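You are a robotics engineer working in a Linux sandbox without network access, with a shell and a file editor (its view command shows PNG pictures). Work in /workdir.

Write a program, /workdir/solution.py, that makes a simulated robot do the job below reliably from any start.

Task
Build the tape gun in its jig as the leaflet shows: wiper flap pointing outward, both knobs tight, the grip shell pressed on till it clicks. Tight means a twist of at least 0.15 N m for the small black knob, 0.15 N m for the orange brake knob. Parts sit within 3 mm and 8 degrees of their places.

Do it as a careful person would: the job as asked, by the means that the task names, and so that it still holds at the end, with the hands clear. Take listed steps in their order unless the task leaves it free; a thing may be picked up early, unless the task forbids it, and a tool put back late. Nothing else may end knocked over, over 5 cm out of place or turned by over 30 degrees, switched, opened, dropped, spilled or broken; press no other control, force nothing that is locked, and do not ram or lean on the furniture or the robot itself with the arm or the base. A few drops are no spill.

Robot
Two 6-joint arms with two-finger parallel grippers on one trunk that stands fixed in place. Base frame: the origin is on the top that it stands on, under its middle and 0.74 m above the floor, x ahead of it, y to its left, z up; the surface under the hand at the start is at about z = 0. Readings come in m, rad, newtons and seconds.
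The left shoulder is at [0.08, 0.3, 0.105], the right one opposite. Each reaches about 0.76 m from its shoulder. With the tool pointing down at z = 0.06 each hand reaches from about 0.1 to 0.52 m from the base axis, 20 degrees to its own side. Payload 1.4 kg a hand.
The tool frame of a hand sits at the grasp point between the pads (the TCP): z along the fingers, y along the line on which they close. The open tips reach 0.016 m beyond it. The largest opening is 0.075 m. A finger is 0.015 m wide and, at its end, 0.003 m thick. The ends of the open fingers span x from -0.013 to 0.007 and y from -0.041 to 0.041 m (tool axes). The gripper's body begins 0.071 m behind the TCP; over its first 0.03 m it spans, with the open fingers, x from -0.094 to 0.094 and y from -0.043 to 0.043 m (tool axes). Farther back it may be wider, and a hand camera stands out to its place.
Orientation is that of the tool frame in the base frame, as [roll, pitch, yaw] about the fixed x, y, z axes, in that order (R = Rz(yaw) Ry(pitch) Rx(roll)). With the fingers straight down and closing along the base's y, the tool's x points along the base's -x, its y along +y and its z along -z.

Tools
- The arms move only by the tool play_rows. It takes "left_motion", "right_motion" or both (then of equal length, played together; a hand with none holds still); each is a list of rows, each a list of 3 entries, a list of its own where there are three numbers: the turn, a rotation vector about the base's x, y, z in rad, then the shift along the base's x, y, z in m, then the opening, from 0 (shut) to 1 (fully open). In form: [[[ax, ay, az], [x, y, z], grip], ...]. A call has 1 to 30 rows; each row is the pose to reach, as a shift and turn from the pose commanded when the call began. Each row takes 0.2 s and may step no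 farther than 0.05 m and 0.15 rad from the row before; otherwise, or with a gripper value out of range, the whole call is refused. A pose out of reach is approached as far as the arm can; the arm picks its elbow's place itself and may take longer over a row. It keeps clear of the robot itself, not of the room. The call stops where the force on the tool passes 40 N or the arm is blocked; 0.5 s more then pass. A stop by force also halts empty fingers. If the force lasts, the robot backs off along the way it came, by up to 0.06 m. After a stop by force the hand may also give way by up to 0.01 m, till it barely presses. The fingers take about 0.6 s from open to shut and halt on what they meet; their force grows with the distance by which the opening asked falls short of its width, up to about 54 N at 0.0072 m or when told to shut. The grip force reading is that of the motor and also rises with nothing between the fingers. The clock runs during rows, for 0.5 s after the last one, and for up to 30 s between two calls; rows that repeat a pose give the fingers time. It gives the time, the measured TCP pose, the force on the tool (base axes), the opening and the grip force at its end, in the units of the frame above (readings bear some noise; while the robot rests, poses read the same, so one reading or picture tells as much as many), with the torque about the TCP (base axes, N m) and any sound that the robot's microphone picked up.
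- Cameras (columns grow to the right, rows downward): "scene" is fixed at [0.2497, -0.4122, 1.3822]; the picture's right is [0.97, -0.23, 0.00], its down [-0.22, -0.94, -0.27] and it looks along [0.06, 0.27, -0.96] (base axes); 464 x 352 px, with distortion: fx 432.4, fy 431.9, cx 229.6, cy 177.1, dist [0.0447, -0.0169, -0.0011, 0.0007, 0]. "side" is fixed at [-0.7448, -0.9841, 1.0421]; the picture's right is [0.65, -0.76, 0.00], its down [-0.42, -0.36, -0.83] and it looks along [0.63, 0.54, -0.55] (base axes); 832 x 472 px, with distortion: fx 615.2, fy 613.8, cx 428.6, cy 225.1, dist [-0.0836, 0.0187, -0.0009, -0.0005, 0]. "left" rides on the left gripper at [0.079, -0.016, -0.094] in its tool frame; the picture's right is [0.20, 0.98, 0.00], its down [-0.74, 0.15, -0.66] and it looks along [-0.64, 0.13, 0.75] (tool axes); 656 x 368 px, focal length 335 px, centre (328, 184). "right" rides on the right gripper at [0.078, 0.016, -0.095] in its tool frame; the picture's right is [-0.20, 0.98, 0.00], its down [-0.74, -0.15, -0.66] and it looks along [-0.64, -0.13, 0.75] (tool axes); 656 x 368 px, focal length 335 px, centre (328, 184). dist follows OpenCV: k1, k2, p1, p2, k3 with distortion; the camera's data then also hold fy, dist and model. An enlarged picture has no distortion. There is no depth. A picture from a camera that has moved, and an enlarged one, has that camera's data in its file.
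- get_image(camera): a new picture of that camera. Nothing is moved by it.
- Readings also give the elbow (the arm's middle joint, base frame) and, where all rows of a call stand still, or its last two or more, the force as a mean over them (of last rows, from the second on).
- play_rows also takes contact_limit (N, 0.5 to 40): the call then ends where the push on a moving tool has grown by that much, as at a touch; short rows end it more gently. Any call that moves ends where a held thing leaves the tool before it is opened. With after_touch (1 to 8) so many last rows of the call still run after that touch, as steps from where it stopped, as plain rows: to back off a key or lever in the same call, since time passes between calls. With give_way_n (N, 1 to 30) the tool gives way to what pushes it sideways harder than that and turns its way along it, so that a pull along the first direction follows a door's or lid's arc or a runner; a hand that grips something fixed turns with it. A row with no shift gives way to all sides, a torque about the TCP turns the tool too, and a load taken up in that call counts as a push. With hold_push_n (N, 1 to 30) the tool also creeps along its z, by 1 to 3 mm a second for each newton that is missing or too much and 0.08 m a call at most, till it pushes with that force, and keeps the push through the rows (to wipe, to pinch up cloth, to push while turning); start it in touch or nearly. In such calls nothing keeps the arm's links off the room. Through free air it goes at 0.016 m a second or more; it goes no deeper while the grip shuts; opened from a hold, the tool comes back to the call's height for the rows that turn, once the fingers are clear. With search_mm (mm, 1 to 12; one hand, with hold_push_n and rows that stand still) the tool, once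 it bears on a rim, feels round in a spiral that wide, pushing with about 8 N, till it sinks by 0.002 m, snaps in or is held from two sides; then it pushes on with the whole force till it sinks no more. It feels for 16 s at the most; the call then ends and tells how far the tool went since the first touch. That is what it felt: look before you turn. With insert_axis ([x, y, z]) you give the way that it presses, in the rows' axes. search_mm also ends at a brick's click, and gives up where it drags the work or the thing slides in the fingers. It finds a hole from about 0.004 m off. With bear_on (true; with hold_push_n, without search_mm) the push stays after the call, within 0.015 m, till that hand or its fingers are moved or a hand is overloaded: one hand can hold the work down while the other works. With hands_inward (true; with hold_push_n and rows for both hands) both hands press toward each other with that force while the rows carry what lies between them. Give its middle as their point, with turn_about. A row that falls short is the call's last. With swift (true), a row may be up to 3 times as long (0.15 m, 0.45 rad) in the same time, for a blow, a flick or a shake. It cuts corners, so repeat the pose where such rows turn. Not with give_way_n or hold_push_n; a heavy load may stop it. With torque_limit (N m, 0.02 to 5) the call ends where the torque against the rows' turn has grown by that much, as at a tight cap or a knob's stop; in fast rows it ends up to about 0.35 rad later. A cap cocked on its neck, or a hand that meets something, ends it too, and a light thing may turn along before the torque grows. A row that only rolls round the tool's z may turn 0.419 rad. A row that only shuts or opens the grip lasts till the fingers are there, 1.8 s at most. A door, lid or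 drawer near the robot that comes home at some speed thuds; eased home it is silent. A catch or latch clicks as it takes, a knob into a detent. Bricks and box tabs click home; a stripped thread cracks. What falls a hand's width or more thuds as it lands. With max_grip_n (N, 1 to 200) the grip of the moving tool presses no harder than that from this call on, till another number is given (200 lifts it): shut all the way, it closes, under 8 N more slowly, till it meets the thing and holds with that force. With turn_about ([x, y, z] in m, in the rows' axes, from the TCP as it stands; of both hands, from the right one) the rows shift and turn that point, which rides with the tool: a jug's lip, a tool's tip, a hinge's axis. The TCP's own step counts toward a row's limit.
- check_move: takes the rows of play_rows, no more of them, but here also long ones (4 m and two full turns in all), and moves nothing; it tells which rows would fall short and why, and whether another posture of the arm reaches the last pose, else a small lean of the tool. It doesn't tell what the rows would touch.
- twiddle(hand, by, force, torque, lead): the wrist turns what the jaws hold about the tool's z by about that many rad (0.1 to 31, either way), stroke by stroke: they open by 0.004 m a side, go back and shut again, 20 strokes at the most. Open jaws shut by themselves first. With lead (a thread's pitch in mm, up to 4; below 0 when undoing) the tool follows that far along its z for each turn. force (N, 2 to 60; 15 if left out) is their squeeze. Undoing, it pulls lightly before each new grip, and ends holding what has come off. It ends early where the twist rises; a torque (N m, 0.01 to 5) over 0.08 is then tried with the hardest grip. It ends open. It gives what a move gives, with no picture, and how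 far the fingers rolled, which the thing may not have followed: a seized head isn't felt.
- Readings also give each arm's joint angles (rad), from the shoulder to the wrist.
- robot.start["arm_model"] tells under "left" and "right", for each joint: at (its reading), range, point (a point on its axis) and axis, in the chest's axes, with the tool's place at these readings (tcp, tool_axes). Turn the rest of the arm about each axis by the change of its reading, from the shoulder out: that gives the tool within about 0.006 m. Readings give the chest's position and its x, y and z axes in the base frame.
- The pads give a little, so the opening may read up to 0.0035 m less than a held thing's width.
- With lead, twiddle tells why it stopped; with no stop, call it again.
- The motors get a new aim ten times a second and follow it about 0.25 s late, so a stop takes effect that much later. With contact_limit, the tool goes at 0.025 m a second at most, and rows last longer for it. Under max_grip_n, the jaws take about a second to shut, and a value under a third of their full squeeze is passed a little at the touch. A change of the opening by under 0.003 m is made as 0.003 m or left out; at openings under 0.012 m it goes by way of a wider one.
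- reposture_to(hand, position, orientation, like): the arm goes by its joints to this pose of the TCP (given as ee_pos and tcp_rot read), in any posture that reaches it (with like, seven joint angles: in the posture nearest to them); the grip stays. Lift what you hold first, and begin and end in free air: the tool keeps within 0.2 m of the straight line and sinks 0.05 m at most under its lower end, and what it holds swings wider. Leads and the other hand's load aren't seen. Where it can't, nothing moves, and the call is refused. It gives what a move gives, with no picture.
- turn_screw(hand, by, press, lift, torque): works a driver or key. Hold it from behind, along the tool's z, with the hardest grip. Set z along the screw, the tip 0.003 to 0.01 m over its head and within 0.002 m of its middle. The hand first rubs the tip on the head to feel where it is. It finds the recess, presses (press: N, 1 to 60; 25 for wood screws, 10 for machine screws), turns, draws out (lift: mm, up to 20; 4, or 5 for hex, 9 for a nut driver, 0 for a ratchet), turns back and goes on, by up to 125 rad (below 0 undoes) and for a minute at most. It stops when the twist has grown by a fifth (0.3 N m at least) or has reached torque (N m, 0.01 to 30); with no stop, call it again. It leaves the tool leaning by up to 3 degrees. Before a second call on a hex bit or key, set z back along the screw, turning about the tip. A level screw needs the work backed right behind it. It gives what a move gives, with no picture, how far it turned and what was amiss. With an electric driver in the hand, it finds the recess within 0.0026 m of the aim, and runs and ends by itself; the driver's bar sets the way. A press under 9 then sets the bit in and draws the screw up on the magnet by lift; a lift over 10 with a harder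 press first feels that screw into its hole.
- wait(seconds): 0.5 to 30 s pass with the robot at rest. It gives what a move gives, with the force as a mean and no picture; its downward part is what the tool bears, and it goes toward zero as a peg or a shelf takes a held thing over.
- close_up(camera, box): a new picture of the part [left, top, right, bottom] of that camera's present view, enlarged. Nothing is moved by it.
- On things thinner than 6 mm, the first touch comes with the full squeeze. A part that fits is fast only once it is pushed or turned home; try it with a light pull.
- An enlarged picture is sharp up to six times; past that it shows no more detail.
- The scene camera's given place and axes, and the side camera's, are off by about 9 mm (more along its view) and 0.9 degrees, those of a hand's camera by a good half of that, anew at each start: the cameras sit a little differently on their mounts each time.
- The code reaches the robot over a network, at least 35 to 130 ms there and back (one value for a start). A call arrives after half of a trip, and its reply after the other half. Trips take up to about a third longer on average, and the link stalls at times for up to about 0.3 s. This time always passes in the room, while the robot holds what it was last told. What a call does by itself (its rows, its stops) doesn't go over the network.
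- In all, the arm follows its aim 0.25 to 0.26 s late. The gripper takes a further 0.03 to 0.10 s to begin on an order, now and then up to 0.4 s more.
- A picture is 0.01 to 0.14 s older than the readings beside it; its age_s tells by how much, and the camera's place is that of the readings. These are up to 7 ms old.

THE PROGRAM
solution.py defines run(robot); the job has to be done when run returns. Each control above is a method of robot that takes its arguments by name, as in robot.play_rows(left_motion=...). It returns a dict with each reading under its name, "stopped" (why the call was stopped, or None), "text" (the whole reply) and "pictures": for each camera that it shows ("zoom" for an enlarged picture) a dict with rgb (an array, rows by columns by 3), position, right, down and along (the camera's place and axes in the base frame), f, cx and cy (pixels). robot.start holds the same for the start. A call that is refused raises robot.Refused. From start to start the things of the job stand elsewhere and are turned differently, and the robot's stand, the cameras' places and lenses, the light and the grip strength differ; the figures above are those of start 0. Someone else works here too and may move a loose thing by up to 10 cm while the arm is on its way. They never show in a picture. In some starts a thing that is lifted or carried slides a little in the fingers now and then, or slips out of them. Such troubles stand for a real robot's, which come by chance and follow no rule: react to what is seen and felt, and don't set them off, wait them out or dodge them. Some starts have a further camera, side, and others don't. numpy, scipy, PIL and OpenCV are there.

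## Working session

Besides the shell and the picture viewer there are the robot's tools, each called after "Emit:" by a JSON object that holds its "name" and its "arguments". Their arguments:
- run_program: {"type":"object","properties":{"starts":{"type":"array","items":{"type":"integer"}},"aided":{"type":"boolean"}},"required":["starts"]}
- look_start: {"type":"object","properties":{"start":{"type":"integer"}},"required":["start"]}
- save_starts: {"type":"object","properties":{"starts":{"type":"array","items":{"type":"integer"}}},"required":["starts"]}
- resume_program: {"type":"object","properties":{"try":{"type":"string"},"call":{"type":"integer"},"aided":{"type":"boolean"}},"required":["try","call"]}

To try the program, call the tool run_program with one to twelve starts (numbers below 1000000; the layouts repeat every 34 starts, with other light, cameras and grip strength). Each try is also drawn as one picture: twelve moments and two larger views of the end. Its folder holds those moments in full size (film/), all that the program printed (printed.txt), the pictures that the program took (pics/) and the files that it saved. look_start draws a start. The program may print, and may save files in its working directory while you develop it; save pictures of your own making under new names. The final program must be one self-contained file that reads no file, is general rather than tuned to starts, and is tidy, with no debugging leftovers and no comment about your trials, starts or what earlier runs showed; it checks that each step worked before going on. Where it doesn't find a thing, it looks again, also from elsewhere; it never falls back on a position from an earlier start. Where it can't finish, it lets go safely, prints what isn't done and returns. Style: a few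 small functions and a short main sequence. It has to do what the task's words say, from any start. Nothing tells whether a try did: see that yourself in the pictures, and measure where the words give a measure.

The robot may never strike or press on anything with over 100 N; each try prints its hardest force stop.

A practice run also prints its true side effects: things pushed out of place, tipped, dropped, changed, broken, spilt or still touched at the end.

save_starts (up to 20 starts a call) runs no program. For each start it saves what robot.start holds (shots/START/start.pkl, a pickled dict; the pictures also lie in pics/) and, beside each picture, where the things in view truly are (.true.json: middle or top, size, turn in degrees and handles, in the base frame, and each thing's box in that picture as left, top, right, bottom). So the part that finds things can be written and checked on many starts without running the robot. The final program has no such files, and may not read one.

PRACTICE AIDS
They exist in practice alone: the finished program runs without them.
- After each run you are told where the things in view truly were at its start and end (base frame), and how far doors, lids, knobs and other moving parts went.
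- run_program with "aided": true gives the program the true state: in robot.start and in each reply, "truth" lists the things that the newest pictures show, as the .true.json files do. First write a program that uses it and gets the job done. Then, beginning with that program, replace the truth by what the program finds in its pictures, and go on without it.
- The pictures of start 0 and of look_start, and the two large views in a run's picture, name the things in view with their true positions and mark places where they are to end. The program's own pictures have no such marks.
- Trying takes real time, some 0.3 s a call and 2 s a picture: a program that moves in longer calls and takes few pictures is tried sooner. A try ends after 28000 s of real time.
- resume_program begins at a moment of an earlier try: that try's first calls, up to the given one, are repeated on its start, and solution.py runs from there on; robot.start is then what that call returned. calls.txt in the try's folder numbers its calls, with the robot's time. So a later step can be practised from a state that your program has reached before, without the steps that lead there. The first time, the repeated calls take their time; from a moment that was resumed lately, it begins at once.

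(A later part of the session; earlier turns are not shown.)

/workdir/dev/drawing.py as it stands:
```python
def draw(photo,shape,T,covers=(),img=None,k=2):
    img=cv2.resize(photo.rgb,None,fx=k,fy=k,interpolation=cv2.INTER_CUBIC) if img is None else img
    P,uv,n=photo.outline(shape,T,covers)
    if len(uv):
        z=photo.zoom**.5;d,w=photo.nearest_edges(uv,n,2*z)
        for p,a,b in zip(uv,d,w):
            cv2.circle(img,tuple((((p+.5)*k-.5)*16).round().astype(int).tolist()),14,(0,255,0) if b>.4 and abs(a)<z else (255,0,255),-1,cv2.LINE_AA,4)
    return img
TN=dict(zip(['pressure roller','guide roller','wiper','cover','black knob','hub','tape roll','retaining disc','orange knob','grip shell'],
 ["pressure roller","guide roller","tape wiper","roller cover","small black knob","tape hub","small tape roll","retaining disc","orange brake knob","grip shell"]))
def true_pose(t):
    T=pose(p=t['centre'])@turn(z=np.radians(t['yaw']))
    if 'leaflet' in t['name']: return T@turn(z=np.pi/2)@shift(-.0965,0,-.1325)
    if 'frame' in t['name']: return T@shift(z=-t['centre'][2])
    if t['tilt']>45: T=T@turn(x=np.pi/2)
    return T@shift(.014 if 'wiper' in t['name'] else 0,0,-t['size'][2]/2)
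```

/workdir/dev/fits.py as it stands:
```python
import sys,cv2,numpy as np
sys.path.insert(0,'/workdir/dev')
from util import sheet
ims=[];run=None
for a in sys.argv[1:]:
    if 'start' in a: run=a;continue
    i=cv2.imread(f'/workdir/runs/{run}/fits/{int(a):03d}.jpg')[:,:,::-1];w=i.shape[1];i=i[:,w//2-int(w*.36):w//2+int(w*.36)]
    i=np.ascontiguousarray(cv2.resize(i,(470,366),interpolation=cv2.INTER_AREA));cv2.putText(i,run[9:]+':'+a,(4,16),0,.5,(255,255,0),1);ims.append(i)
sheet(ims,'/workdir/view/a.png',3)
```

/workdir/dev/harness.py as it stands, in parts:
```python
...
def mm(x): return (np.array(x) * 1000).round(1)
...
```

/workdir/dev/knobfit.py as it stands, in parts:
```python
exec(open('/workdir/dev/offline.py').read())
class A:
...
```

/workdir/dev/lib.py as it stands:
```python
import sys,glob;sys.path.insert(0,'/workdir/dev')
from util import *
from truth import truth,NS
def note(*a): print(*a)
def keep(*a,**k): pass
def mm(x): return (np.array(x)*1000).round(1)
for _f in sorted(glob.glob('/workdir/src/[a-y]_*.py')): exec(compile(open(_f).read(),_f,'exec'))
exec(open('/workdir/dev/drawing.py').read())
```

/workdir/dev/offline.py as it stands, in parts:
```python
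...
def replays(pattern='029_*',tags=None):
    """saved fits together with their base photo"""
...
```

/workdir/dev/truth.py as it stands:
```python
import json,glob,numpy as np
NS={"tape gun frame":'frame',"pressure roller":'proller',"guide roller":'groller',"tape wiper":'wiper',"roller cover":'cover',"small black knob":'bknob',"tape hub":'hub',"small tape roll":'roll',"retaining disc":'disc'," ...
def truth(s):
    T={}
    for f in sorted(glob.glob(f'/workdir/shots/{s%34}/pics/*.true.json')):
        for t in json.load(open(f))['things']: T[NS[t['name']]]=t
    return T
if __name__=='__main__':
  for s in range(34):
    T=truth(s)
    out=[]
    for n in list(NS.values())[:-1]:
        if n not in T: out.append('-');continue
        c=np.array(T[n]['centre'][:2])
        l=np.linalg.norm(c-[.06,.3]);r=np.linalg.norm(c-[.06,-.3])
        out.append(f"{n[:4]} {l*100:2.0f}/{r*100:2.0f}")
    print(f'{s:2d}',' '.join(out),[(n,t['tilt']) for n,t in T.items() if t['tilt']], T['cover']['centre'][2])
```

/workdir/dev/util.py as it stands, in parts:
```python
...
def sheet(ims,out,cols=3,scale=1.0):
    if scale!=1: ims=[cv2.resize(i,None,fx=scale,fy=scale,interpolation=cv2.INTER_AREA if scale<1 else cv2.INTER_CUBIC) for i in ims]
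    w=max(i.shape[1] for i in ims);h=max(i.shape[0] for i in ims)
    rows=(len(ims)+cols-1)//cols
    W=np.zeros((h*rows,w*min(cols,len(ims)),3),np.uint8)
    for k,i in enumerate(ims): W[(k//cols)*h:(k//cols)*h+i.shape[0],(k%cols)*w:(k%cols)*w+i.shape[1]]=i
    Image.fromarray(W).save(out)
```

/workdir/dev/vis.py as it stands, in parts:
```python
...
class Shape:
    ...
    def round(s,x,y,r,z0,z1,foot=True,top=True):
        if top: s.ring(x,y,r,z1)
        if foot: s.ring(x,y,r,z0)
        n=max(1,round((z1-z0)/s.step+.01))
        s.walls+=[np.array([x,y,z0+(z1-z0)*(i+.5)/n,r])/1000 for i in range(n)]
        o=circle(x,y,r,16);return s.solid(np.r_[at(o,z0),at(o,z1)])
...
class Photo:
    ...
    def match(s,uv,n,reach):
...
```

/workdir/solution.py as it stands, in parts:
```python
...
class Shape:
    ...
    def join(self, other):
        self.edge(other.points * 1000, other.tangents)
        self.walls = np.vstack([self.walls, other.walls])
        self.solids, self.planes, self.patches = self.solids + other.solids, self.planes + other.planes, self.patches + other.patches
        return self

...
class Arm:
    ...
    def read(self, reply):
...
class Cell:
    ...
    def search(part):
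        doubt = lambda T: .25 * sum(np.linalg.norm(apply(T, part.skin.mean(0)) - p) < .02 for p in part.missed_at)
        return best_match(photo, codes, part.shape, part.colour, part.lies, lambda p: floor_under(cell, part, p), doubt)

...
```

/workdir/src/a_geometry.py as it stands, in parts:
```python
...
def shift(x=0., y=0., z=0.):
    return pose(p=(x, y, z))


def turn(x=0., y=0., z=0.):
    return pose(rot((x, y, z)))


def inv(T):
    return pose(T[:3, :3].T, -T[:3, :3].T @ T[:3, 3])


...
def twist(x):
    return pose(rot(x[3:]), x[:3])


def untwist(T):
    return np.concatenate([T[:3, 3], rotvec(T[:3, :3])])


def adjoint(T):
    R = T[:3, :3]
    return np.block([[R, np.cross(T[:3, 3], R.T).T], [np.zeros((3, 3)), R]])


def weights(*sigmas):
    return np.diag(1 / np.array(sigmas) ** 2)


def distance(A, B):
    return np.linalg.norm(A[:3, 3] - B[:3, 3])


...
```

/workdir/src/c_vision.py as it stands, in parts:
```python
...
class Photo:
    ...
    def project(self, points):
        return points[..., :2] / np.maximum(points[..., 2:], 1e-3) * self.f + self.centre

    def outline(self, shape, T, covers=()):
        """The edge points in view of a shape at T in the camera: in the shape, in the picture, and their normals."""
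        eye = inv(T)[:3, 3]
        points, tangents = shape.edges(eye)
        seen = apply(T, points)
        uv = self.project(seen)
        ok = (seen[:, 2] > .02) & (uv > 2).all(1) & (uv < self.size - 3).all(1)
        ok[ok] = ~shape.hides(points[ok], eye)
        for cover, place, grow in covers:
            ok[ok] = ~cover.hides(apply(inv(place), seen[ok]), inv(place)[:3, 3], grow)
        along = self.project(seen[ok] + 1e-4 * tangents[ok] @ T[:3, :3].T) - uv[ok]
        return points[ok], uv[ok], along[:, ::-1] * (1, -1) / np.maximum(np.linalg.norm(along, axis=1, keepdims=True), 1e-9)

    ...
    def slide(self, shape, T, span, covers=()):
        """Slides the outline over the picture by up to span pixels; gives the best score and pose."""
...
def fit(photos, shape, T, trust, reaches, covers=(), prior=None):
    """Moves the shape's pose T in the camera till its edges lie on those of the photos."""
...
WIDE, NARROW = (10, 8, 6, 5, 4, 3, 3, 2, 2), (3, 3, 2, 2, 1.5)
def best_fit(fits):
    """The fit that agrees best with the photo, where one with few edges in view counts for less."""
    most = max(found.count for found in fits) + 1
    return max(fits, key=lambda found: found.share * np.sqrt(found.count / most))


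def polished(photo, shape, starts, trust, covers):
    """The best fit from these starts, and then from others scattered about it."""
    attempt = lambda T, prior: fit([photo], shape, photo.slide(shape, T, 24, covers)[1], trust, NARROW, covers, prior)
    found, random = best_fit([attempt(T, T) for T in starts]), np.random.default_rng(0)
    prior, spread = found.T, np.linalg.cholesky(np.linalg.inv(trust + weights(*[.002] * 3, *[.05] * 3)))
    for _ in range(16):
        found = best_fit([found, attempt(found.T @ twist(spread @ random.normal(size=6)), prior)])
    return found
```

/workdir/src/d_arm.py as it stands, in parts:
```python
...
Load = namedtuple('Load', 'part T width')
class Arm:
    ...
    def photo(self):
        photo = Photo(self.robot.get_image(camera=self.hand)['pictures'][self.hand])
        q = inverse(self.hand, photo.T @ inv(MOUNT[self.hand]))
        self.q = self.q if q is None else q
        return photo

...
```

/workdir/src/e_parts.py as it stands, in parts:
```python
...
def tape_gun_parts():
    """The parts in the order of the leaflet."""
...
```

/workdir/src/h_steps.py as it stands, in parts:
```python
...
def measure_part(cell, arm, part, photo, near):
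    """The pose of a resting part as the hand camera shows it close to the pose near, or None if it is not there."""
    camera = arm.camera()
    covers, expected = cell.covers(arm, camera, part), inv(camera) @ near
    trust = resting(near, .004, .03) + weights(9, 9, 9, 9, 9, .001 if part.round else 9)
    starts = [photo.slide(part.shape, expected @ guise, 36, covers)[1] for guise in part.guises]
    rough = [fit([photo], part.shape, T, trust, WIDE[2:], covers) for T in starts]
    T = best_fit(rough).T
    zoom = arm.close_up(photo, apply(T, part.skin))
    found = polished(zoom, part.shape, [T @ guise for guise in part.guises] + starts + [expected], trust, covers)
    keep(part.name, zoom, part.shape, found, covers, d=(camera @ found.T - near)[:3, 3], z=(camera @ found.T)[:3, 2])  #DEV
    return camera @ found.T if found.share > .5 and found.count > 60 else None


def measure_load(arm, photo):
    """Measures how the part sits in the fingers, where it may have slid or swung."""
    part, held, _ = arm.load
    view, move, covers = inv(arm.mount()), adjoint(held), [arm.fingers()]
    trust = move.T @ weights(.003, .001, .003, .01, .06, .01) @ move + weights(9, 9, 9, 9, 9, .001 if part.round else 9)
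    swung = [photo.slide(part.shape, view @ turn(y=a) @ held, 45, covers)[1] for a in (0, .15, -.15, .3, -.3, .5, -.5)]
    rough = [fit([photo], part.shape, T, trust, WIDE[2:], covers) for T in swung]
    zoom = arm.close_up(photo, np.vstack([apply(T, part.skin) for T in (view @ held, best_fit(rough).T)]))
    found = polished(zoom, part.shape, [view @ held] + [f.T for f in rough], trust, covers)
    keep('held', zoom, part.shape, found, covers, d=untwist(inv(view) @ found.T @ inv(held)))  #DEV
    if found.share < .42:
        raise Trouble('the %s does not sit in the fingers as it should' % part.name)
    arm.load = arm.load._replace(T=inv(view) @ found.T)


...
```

View /workdir/view/a.png

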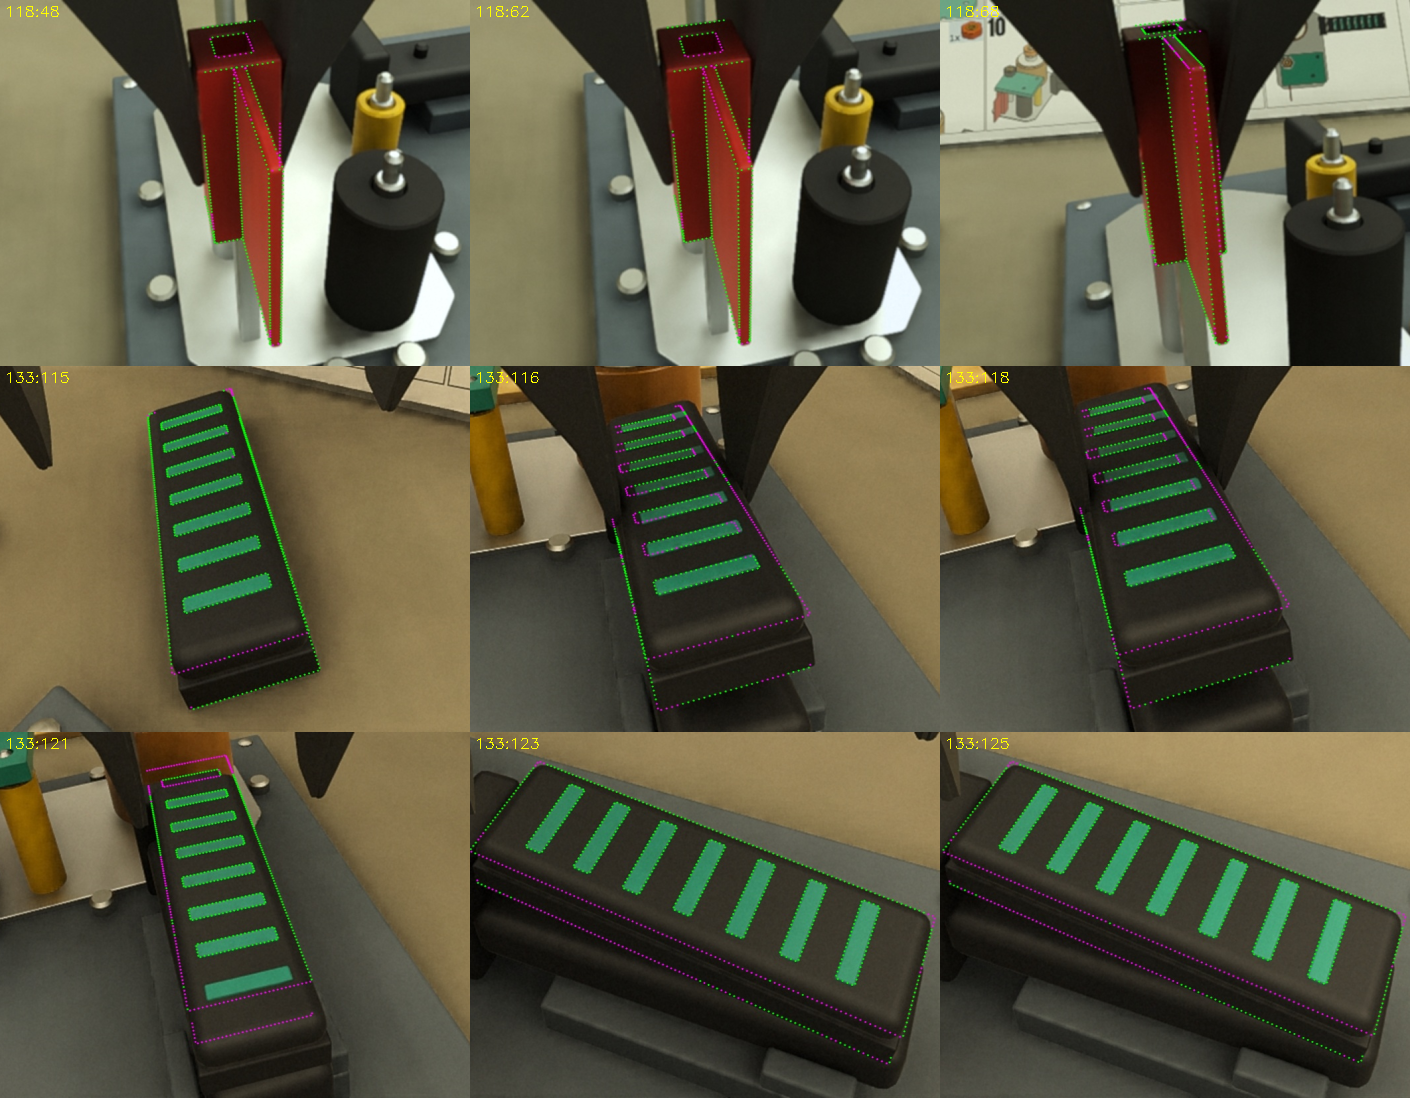

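```bash
cd /workdir && grep -l search_mm dev/*.py runs/*/solution.py | head -5; python3 - <<'EOF'
import glob,re
for r in sorted(glob.glob('runs/030_*')):
    L=open(r+'/log.txt').read().split('\n');part=None;out=[]
    for i,l in enumerate(L):
        m=re.match(r'\[\d+\] ([a-z ]+) (left|right) cost',l)
        if m: part=m[1];first=True
        if ' shut ' in l and part=='grip shell': out.append('shell shut '+l.split()[2])
        m=re.search(r'fit (\d+) held share ([\d.]+) n \d+ d \[(.*)\]',l)
        if m:
            d=[float(x) for x in m[3].split()]
            if max(map(abs,d[:3]))>2.8 or max(map(abs,d[3:]))>25 or float(m[2])<.62: out.append('%s:%s %s %s'%(m[1],part[:8],m[2],[round(x) for x in d]))
    print(r[9:],'; '.join(out))
EOF
python3 - <<'EOF'
import glob,re,collections
C=collections.defaultdict(list)
for r in sorted(glob.glob('/workdir/runs/030_*')):
    for l in open(r+'/log.txt'):
        m=re.match(r'\[\d+\] ([a-z ]+) (left|right) cost',l)
        if m: part=m[1]
        m=re.search(r' in \[(.*?)\]',l)
        if m: C[part].append(round(float(m[1].split()[2])))
for k,v in C.items(): print(k,v)
EOF
```

```text
runs/012_start10/solution.py
start105 40:wiper 0.81 [-2, 0, 3, 0, 50, -3]; 70:hub 0.73 [-3, 0, -2, -2, -6, 0]; shell shut 29.3; 105:grip she 0.88 [-1, 0, -1, -36, -9, -3]
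start106 69:tape rol 0.87 [-3, 0, -1, -6, -6, -2]; shell shut 29.9; 103:grip she 0.46 [4, 2, 2, -12, 32, 13]; 105:grip she 0.45 [0, 0, 0, 4, 0, 0]; 107:grip she 0.48 [1, 0, -2, -7, 54, 9]; 109:grip she 0.51 [1, 0, -1, -6, 17, 4]; 111:grip she 0.51 [0, 0, -1, -5, 18, 2]; 113:grip she 0.54 [0, 0, 0, -5, 42, -1]; 115:grip she 0.60 [-1, 0, 2, 10, 42, -9]; 117:grip she 0.73 [7, -2, 5, -40, -29, -10]; 119:grip she 0.82 [-11, 0, 1, -25, 13, 6]
start108 27:guide ro 0.79 [-3, 0, 0, -3, 54, 1]; 51:cover 0.91 [2, 0, 3, 9, 6, 1]; shell shut 29.3
start111 shell shut 29.1
start114 23:pressure 0.83 [-1, 0, 2, 4, 32, -7]; 34:guide ro 0.69 [0, 0, -5, -6, -170, 3]; 52:cover 0.72 [2, 0, 4, 5, 4, -7]; shell shut 29.2
start115 43:wiper 0.73 [0, 0, 0, 18, -38, -19]; 94:orange k 0.74 [2, 0, 4, 7, 4, -6]; shell shut 29.3
start118 22:pressure 0.71 [-1, 0, -3, 11, -7, 4]; 29:guide ro 0.81 [1, -1, 2, 5, 56, 4]; shell shut 29.3
start119 22:pressure 0.61 [2, 0, 0, 0, 36, 0]; 33:guide ro 0.77 [-1, 0, -3, -1, -4, 1]
start120 
start122 70:hub 0.69 [1, 0, -1, 0, -28, 0]; 77:tape rol 0.64 [-2, -1, -5, -5, -97, 9]; 79:tape rol 0.50 [-1, 0, 0, -2, -65, -4]; 81:tape rol 0.52 [0, 0, 0, 2, 2, -2]; 82:tape rol 0.52 [0, 0, 0, 0, 0, 0]; 83:tape rol 0.59 [0, 0, 1, -2, -2, 3]; 84:tape rol 0.61 [0, 0, 0, 4, -1, -6]; 85:tape rol 0.61 [0, 0, 0, -1, 0, 1]; shell shut 29.2
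start125 73:tape rol 0.74 [-2, 0, -5, 19, -32, -15]; 87:tape rol 0.72 [5, 0, 6, 28, 66, -22]
start133 68:hub 0.73 [-1, 0, 0, -2, 70, -2]; 85:tape rol 0.86 [-1, 0, 0, -5, -59, 3]; shell shut 29.7; 116:grip she 0.56 [3, 2, 5, 62, 10, -45]; 118:grip she 0.59 [0, 0, 0, 3, 1, -10]
pressure roller [53, 53, 53, 52, 52, 52, 52, 52, 52, 53, 53, 52, 52]
guide roller [51, 52, 52, 52, 52, 51, 53, 52, 52, 53, 52]
wiper [44, 44, 43, 43, 42, 42, 51, 52, 51, 51, 44, 44, 43, 42, 42]
cover [13, 12, 12, 13, 13, 13, 16, 13, 21, 13, 13, 13]
black knob [6, 6, 6, 7, 8, 7, 6, 6, 7, 6, 6]
hub [69, 71, 69, 70, 70, 68, 74, 70, 71, 70, 79, 70]
tape roll [67, 67, 66, 66, 66, 66, 68, 66, 67, 66, 67, 69, 67, 69, 68, 66]
retaining disc [18, 27, 18, 18, 17, 17, 15, 18, 17, 18]
orange knob [8, 8, 14, 7, 7, 7, 7, 7, 8, 8, 7]
grip shell [2, 6, 7, 1, 2, 3, 2, 1, 2, 2, 4]
```

```bash
cd /workdir && python3 dev/fits.py 030_start106 102 103 109 115 119 030_start122 77 79 85 030_start114 34; grep -n -B3 -A12 search_mm runs/012_start10/solution.py | tail -40; cat runs/012_start10/printed.txt | tail -12 | cut -c1-250
```

```text
982-    for dx,dy in (0,0),(2,0),(-2,0),(0,2),(0,-2),(-2,-2),(3,3):
983-        O=shift(dx/1000,dy/1000)
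984-        show('hover',arm.settle(O@shift(z=part.rise+.003)@S))
985:        r=arm.play([arm.aim]*2,hold_push_n=6,search_mm=5,insert_axis=[0,0,-1]);arm.aim=arm.q
986-        ph=arm.photo();show('search',r)
987-        arm.move(shift(z=part.rise+.012)@S,.005);ph=arm.photo();measure_load(cell,arm,ph);S=cell.seat(part)@inv(arm.load[1])
```

View /workdir/view/a.png

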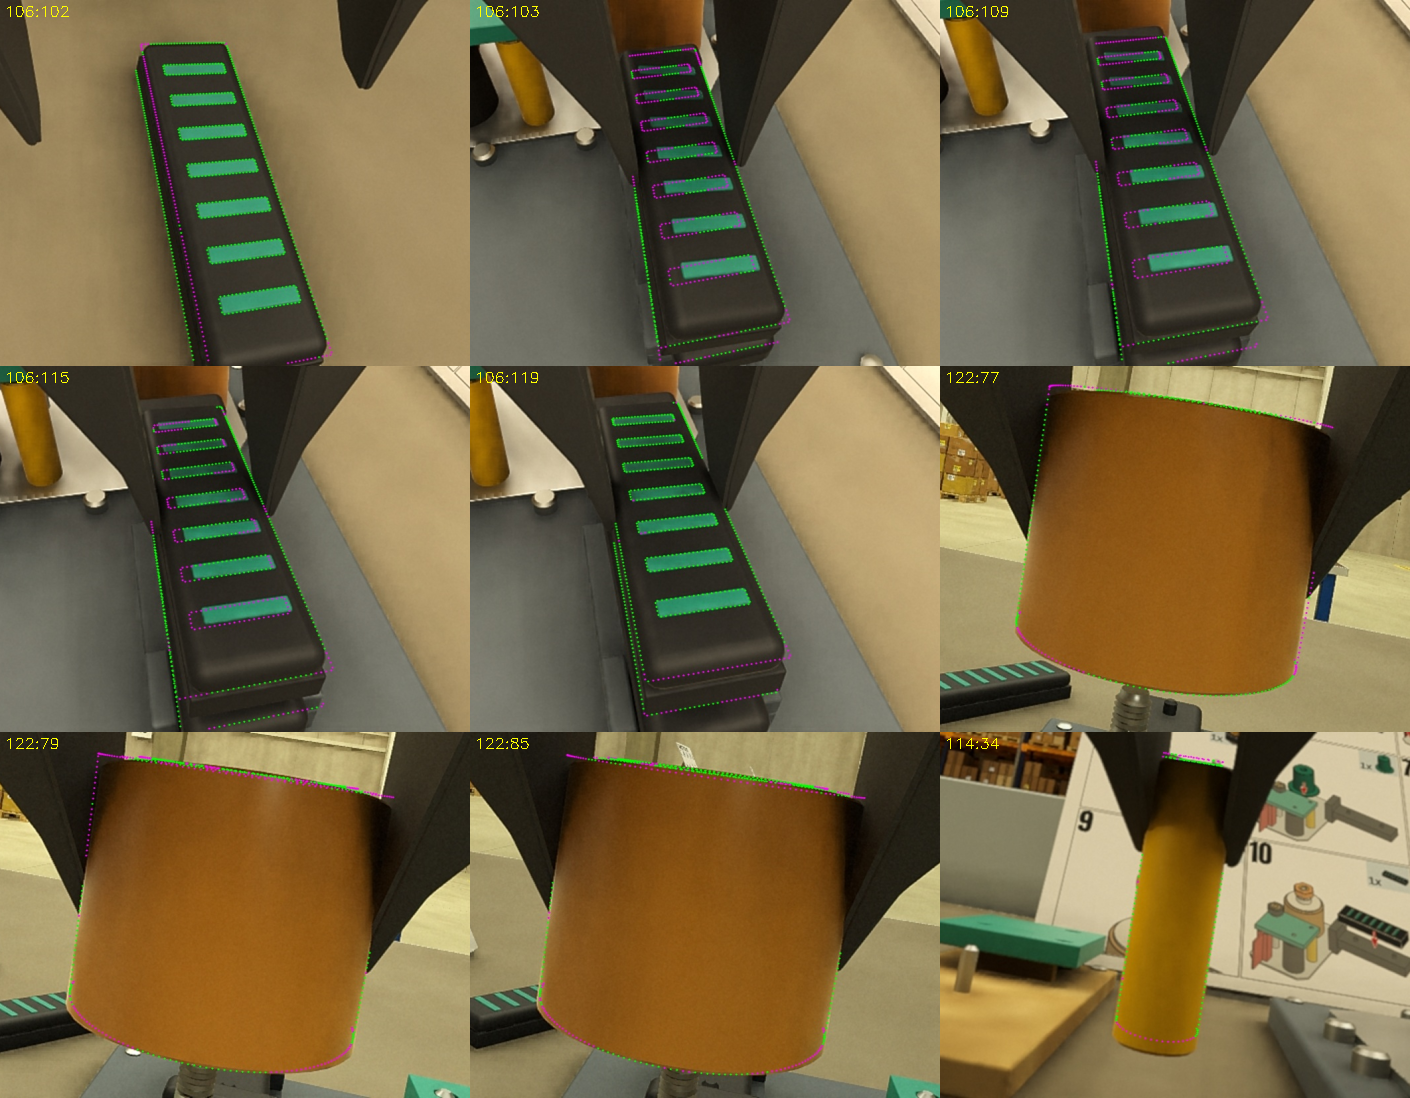

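```bash
cd /workdir && cat > /tmp/e7.py <<'EOF'
import sys;sys.path.insert(0,'dev');from edit import *
sub('src/c_vision.py','''        along = self.project(seen[ok] + 1e-4''','''        if ok.any():  # Edges that fall together in the picture count once.
            cell = max(1.5, .0009 * self.f / np.median(seen[ok, 2]))
            ok = np.flatnonzero(ok)[np.unique(np.round(uv[ok] / cell) @ (1, 4096), return_index=True)[1]]
        along = self.project(seen[ok] + 1e-4''')
cut('src/c_vision.py','def polished',None,'''def polished(photo, shape, starts, trust, covers, guises):
    """The best fit from these starts and from others, scattered about the first of them and about the best so far."""
    attempt = lambda T: fit([photo], shape, photo.slide(shape, T, 24, covers)[1], trust, NARROW, covers)
    found, random = best_fit([attempt(T) for T in starts]), np.random.default_rng(0)
    middle = shift(*np.vstack(shape.solids).mean(0))
    spread = np.linalg.cholesky(np.linalg.inv(adjoint(middle).T @ trust @ adjoint(middle) / 9 + weights(*[.002] * 3, *[.06] * 3)))
    for k in range(90):
        if k > 20 and found.share > .92 - .003 * k:
            break
        T = (starts[0], found.T, found.T @ guises[k // 3 % len(guises)])[k % 3]
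        found = best_fit([found, attempt(T @ middle @ twist(spread @ random.normal(size=6)) @ inv(middle))])
    return found


''')
sub('src/h_steps.py','[T @ guise for guise in part.guises] + starts + [expected], trust, covers)','[T, expected] + starts, trust, covers, part.guises)')
sub('src/h_steps.py','[view @ held] + [f.T for f in rough], trust, covers)','[view @ held] + [f.T for f in rough], trust, covers, [np.eye(4)])')
sub('src/h_steps.py','weights(.003, .001, .003, .01, .06, .01)','weights(.003, .001, .003, .02, .06, .01)')
EOF
python3 /tmp/e7.py; cat > dev/refit.py <<'EOF'
"""refit.py pattern [ids...]: re-run measure_load / measure_part on saved pictures"""
exec(open('/workdir/dev/offline.py').read())
import time
P={p.name:p for p in tape_gun_parts()};ims=[];kept={}
def keep(tag,zoom,shape,found,covers,**kw): kept.update(found=found,kw=kw)
class A:
    def close_up(s,photo,pts): return s.d['zoomed']
    def mount(s): return inv(s.d['view'])
    def fingers(s): return s.d['covers'][0]
    def camera(s): return s.cam
    def covers(s,*a): return s.d['covers']
a=A();ids=sys.argv[2:];rng=np.random.default_rng(0)
for pat in sorted({sys.argv[1]+'_start'+i.split(':')[0] for i in ids}):
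  for d in replays(pat):
    if d['id'] not in ids and d['id'].split(':')[0] not in ids: continue
    part=P[d['part']];a.d=d;t=time.time()
    if d['tag']=='held':
        a.load=Load(part,d['held'],0)
        try: measure_load(a,d['photo'])
        except Trouble: pass
        x=mm(kept['kw']['d']).round().astype(int),mm(d['kw']['d']).round().astype(int)
    else:
        z=np.array(d['kw']['z']);W=np.eye(4) if z[2]>.9 else turn(x=np.pi/2);a.cam=W@inv(d['T'])
        measure_part(a,a,part,d['photo'],shift(*-np.array(d['kw']['d'])*[0,0,1])@shift(*rng.normal(size=3)*[.003,.003,0])@W)
        x=mm(untwist(inv(d['T'])@kept['found'].T)).round().astype(int),''
    f=kept['found']
    if d['id'] in ids or f.share<.68 or distance(f.T,d['T'])>.002: print(d['id'],d['tag'][:4],d['part'],'%.2f -> %.2f n %d'%(d['share'],f.share,f.count),*x,'moved %.1f'%(1000*distance(f.T,d['T'])),'%.1fs'%(time.time()-t),flush=True)
    if d['id'] in ids:
        im=np.ascontiguousarray(cv2.resize(draw(d['zoomed'],part.shape,f.T,d['covers'],k=1.5)[::-1,::-1][:,140:845],(470,366),interpolation=cv2.INTER_AREA));cv2.putText(im,d['id'],(4,16),0,.5,(255,255,0),1);ims.append(im)
if ims: sheet(ims,'/workdir/view/a.png',3)
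EOF
python3 dev/refit.py 030 106:103 106:109 133:116 133:121 122:77 125:73 114:34 118:48 119:22
```

```text
106:103 held grip shell 0.46 -> 0.78 n 561 [   2   -1    5 -221   -5    1] [  4   2   2 -12  32  13] moved 4.0 1.1s
106:109 held grip shell 0.51 -> 0.70 n 508 [   9   -3    4 -152  -53   -8] [ 1  0 -1 -6 17  4] moved 8.7 1.4s
114:34 held guide roller 0.69 -> 0.73 n 106 [  0   0  -4   4 -83  13] [   0    0   -5   -6 -170    3] moved 4.4 0.9s
118:48 held wiper 0.76 -> 0.78 n 283 [ 0  0  0  2 -8  3] [ 0  0  0  1 -5  1] moved 0.3 1.2s
119:22 held pressure roller 0.61 -> 0.64 n 156 [  2   1   0  17  28 -20] [ 2  0  0  0 36  0] moved 0.2 1.5s
122:77 held tape roll 0.64 -> 0.81 n 160 [ -2   0  -3   0 -41   0] [ -2  -1  -5  -5 -97   9] moved 1.6 0.8s
125:73 held tape roll 0.74 -> 0.75 n 252 [ -1   0  -2   2 -14  -2] [ -2   0  -5  19 -32 -15] moved 4.1 1.2s
133:116 held grip shell 0.56 -> 0.78 n 447 [  3   1   5 135   4 -22] [  3   2   5  62  10 -45] moved 2.8 1.0s
133:121 grip grip shell 0.67 -> 0.77 n 570 [  0 -13   1  -5  -2  -1]  moved 12.8 2.9s
```

View /workdir/view/a.png

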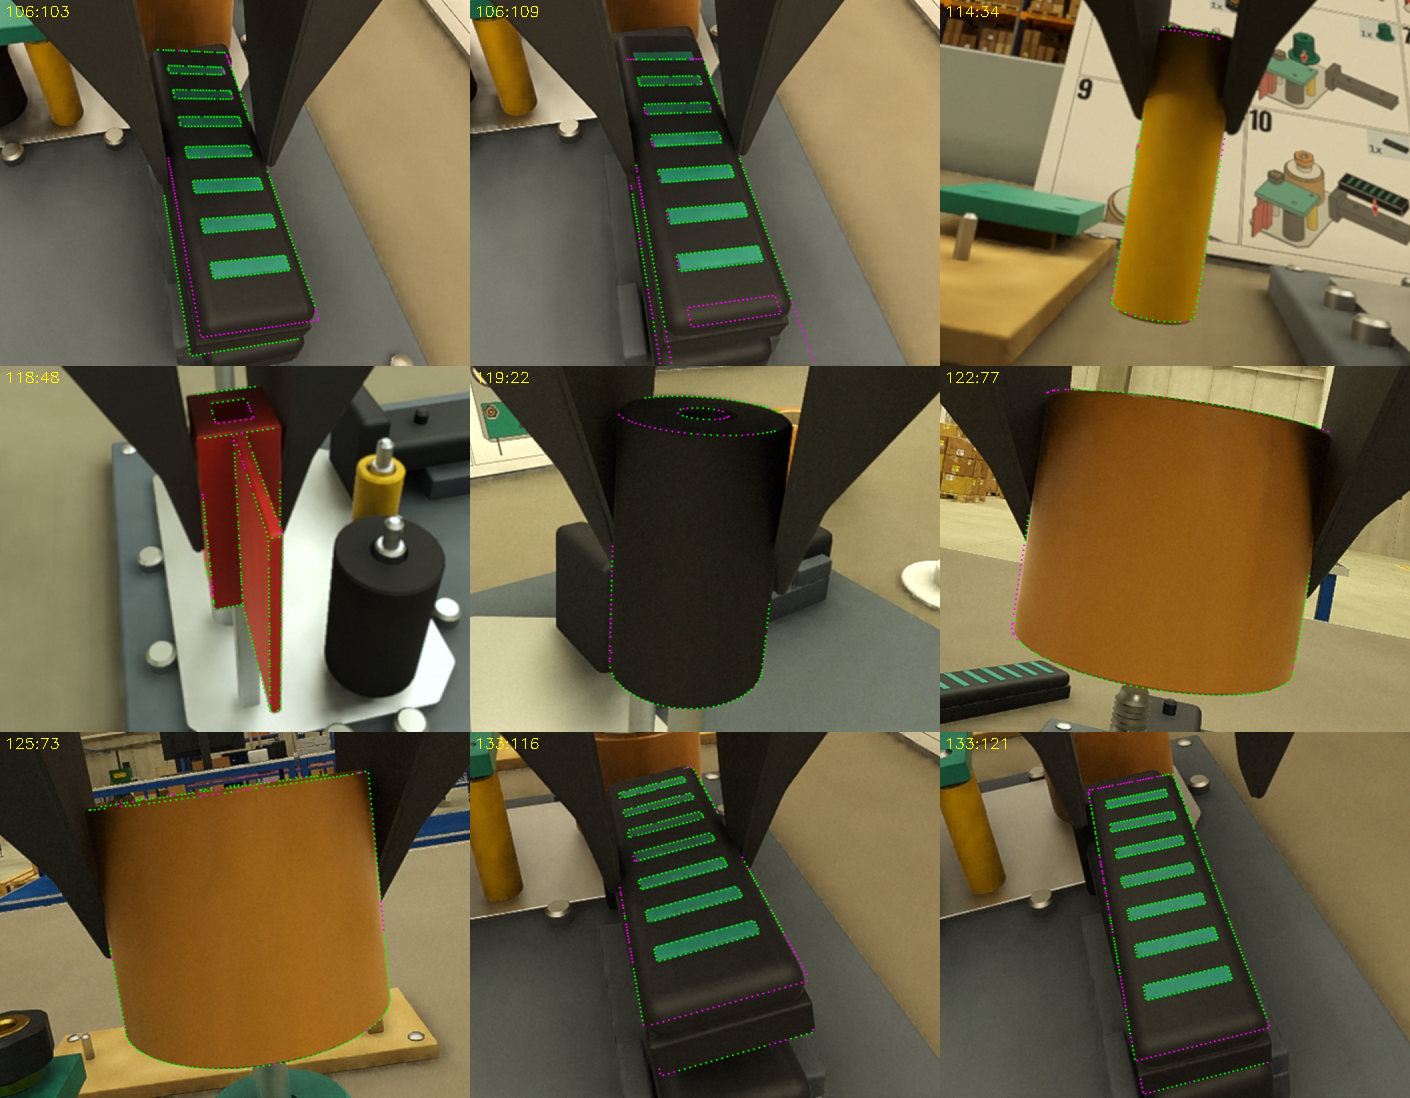

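```bash
cd /workdir && wc -l src/*.py && ls runs | tail -20
```

```text
  145 src/a_geometry.py
  204 src/b_shapes.py
  117 src/c_vision.py
  185 src/d_arm.py
  114 src/e_parts.py
  117 src/f_finding.py
  291 src/g_cell.py
  132 src/g_survey.py
  321 src/h_steps.py
   93 src/z_main.py
 1719 total
027_start10
028_start10
029_start68
029_start73
029_start74
029_start80
029_start81
029_start85
030_start105
030_start106
030_start108
030_start111
030_start114
030_start115
030_start118
030_start119
030_start120
030_start122
030_start125
030_start133
```

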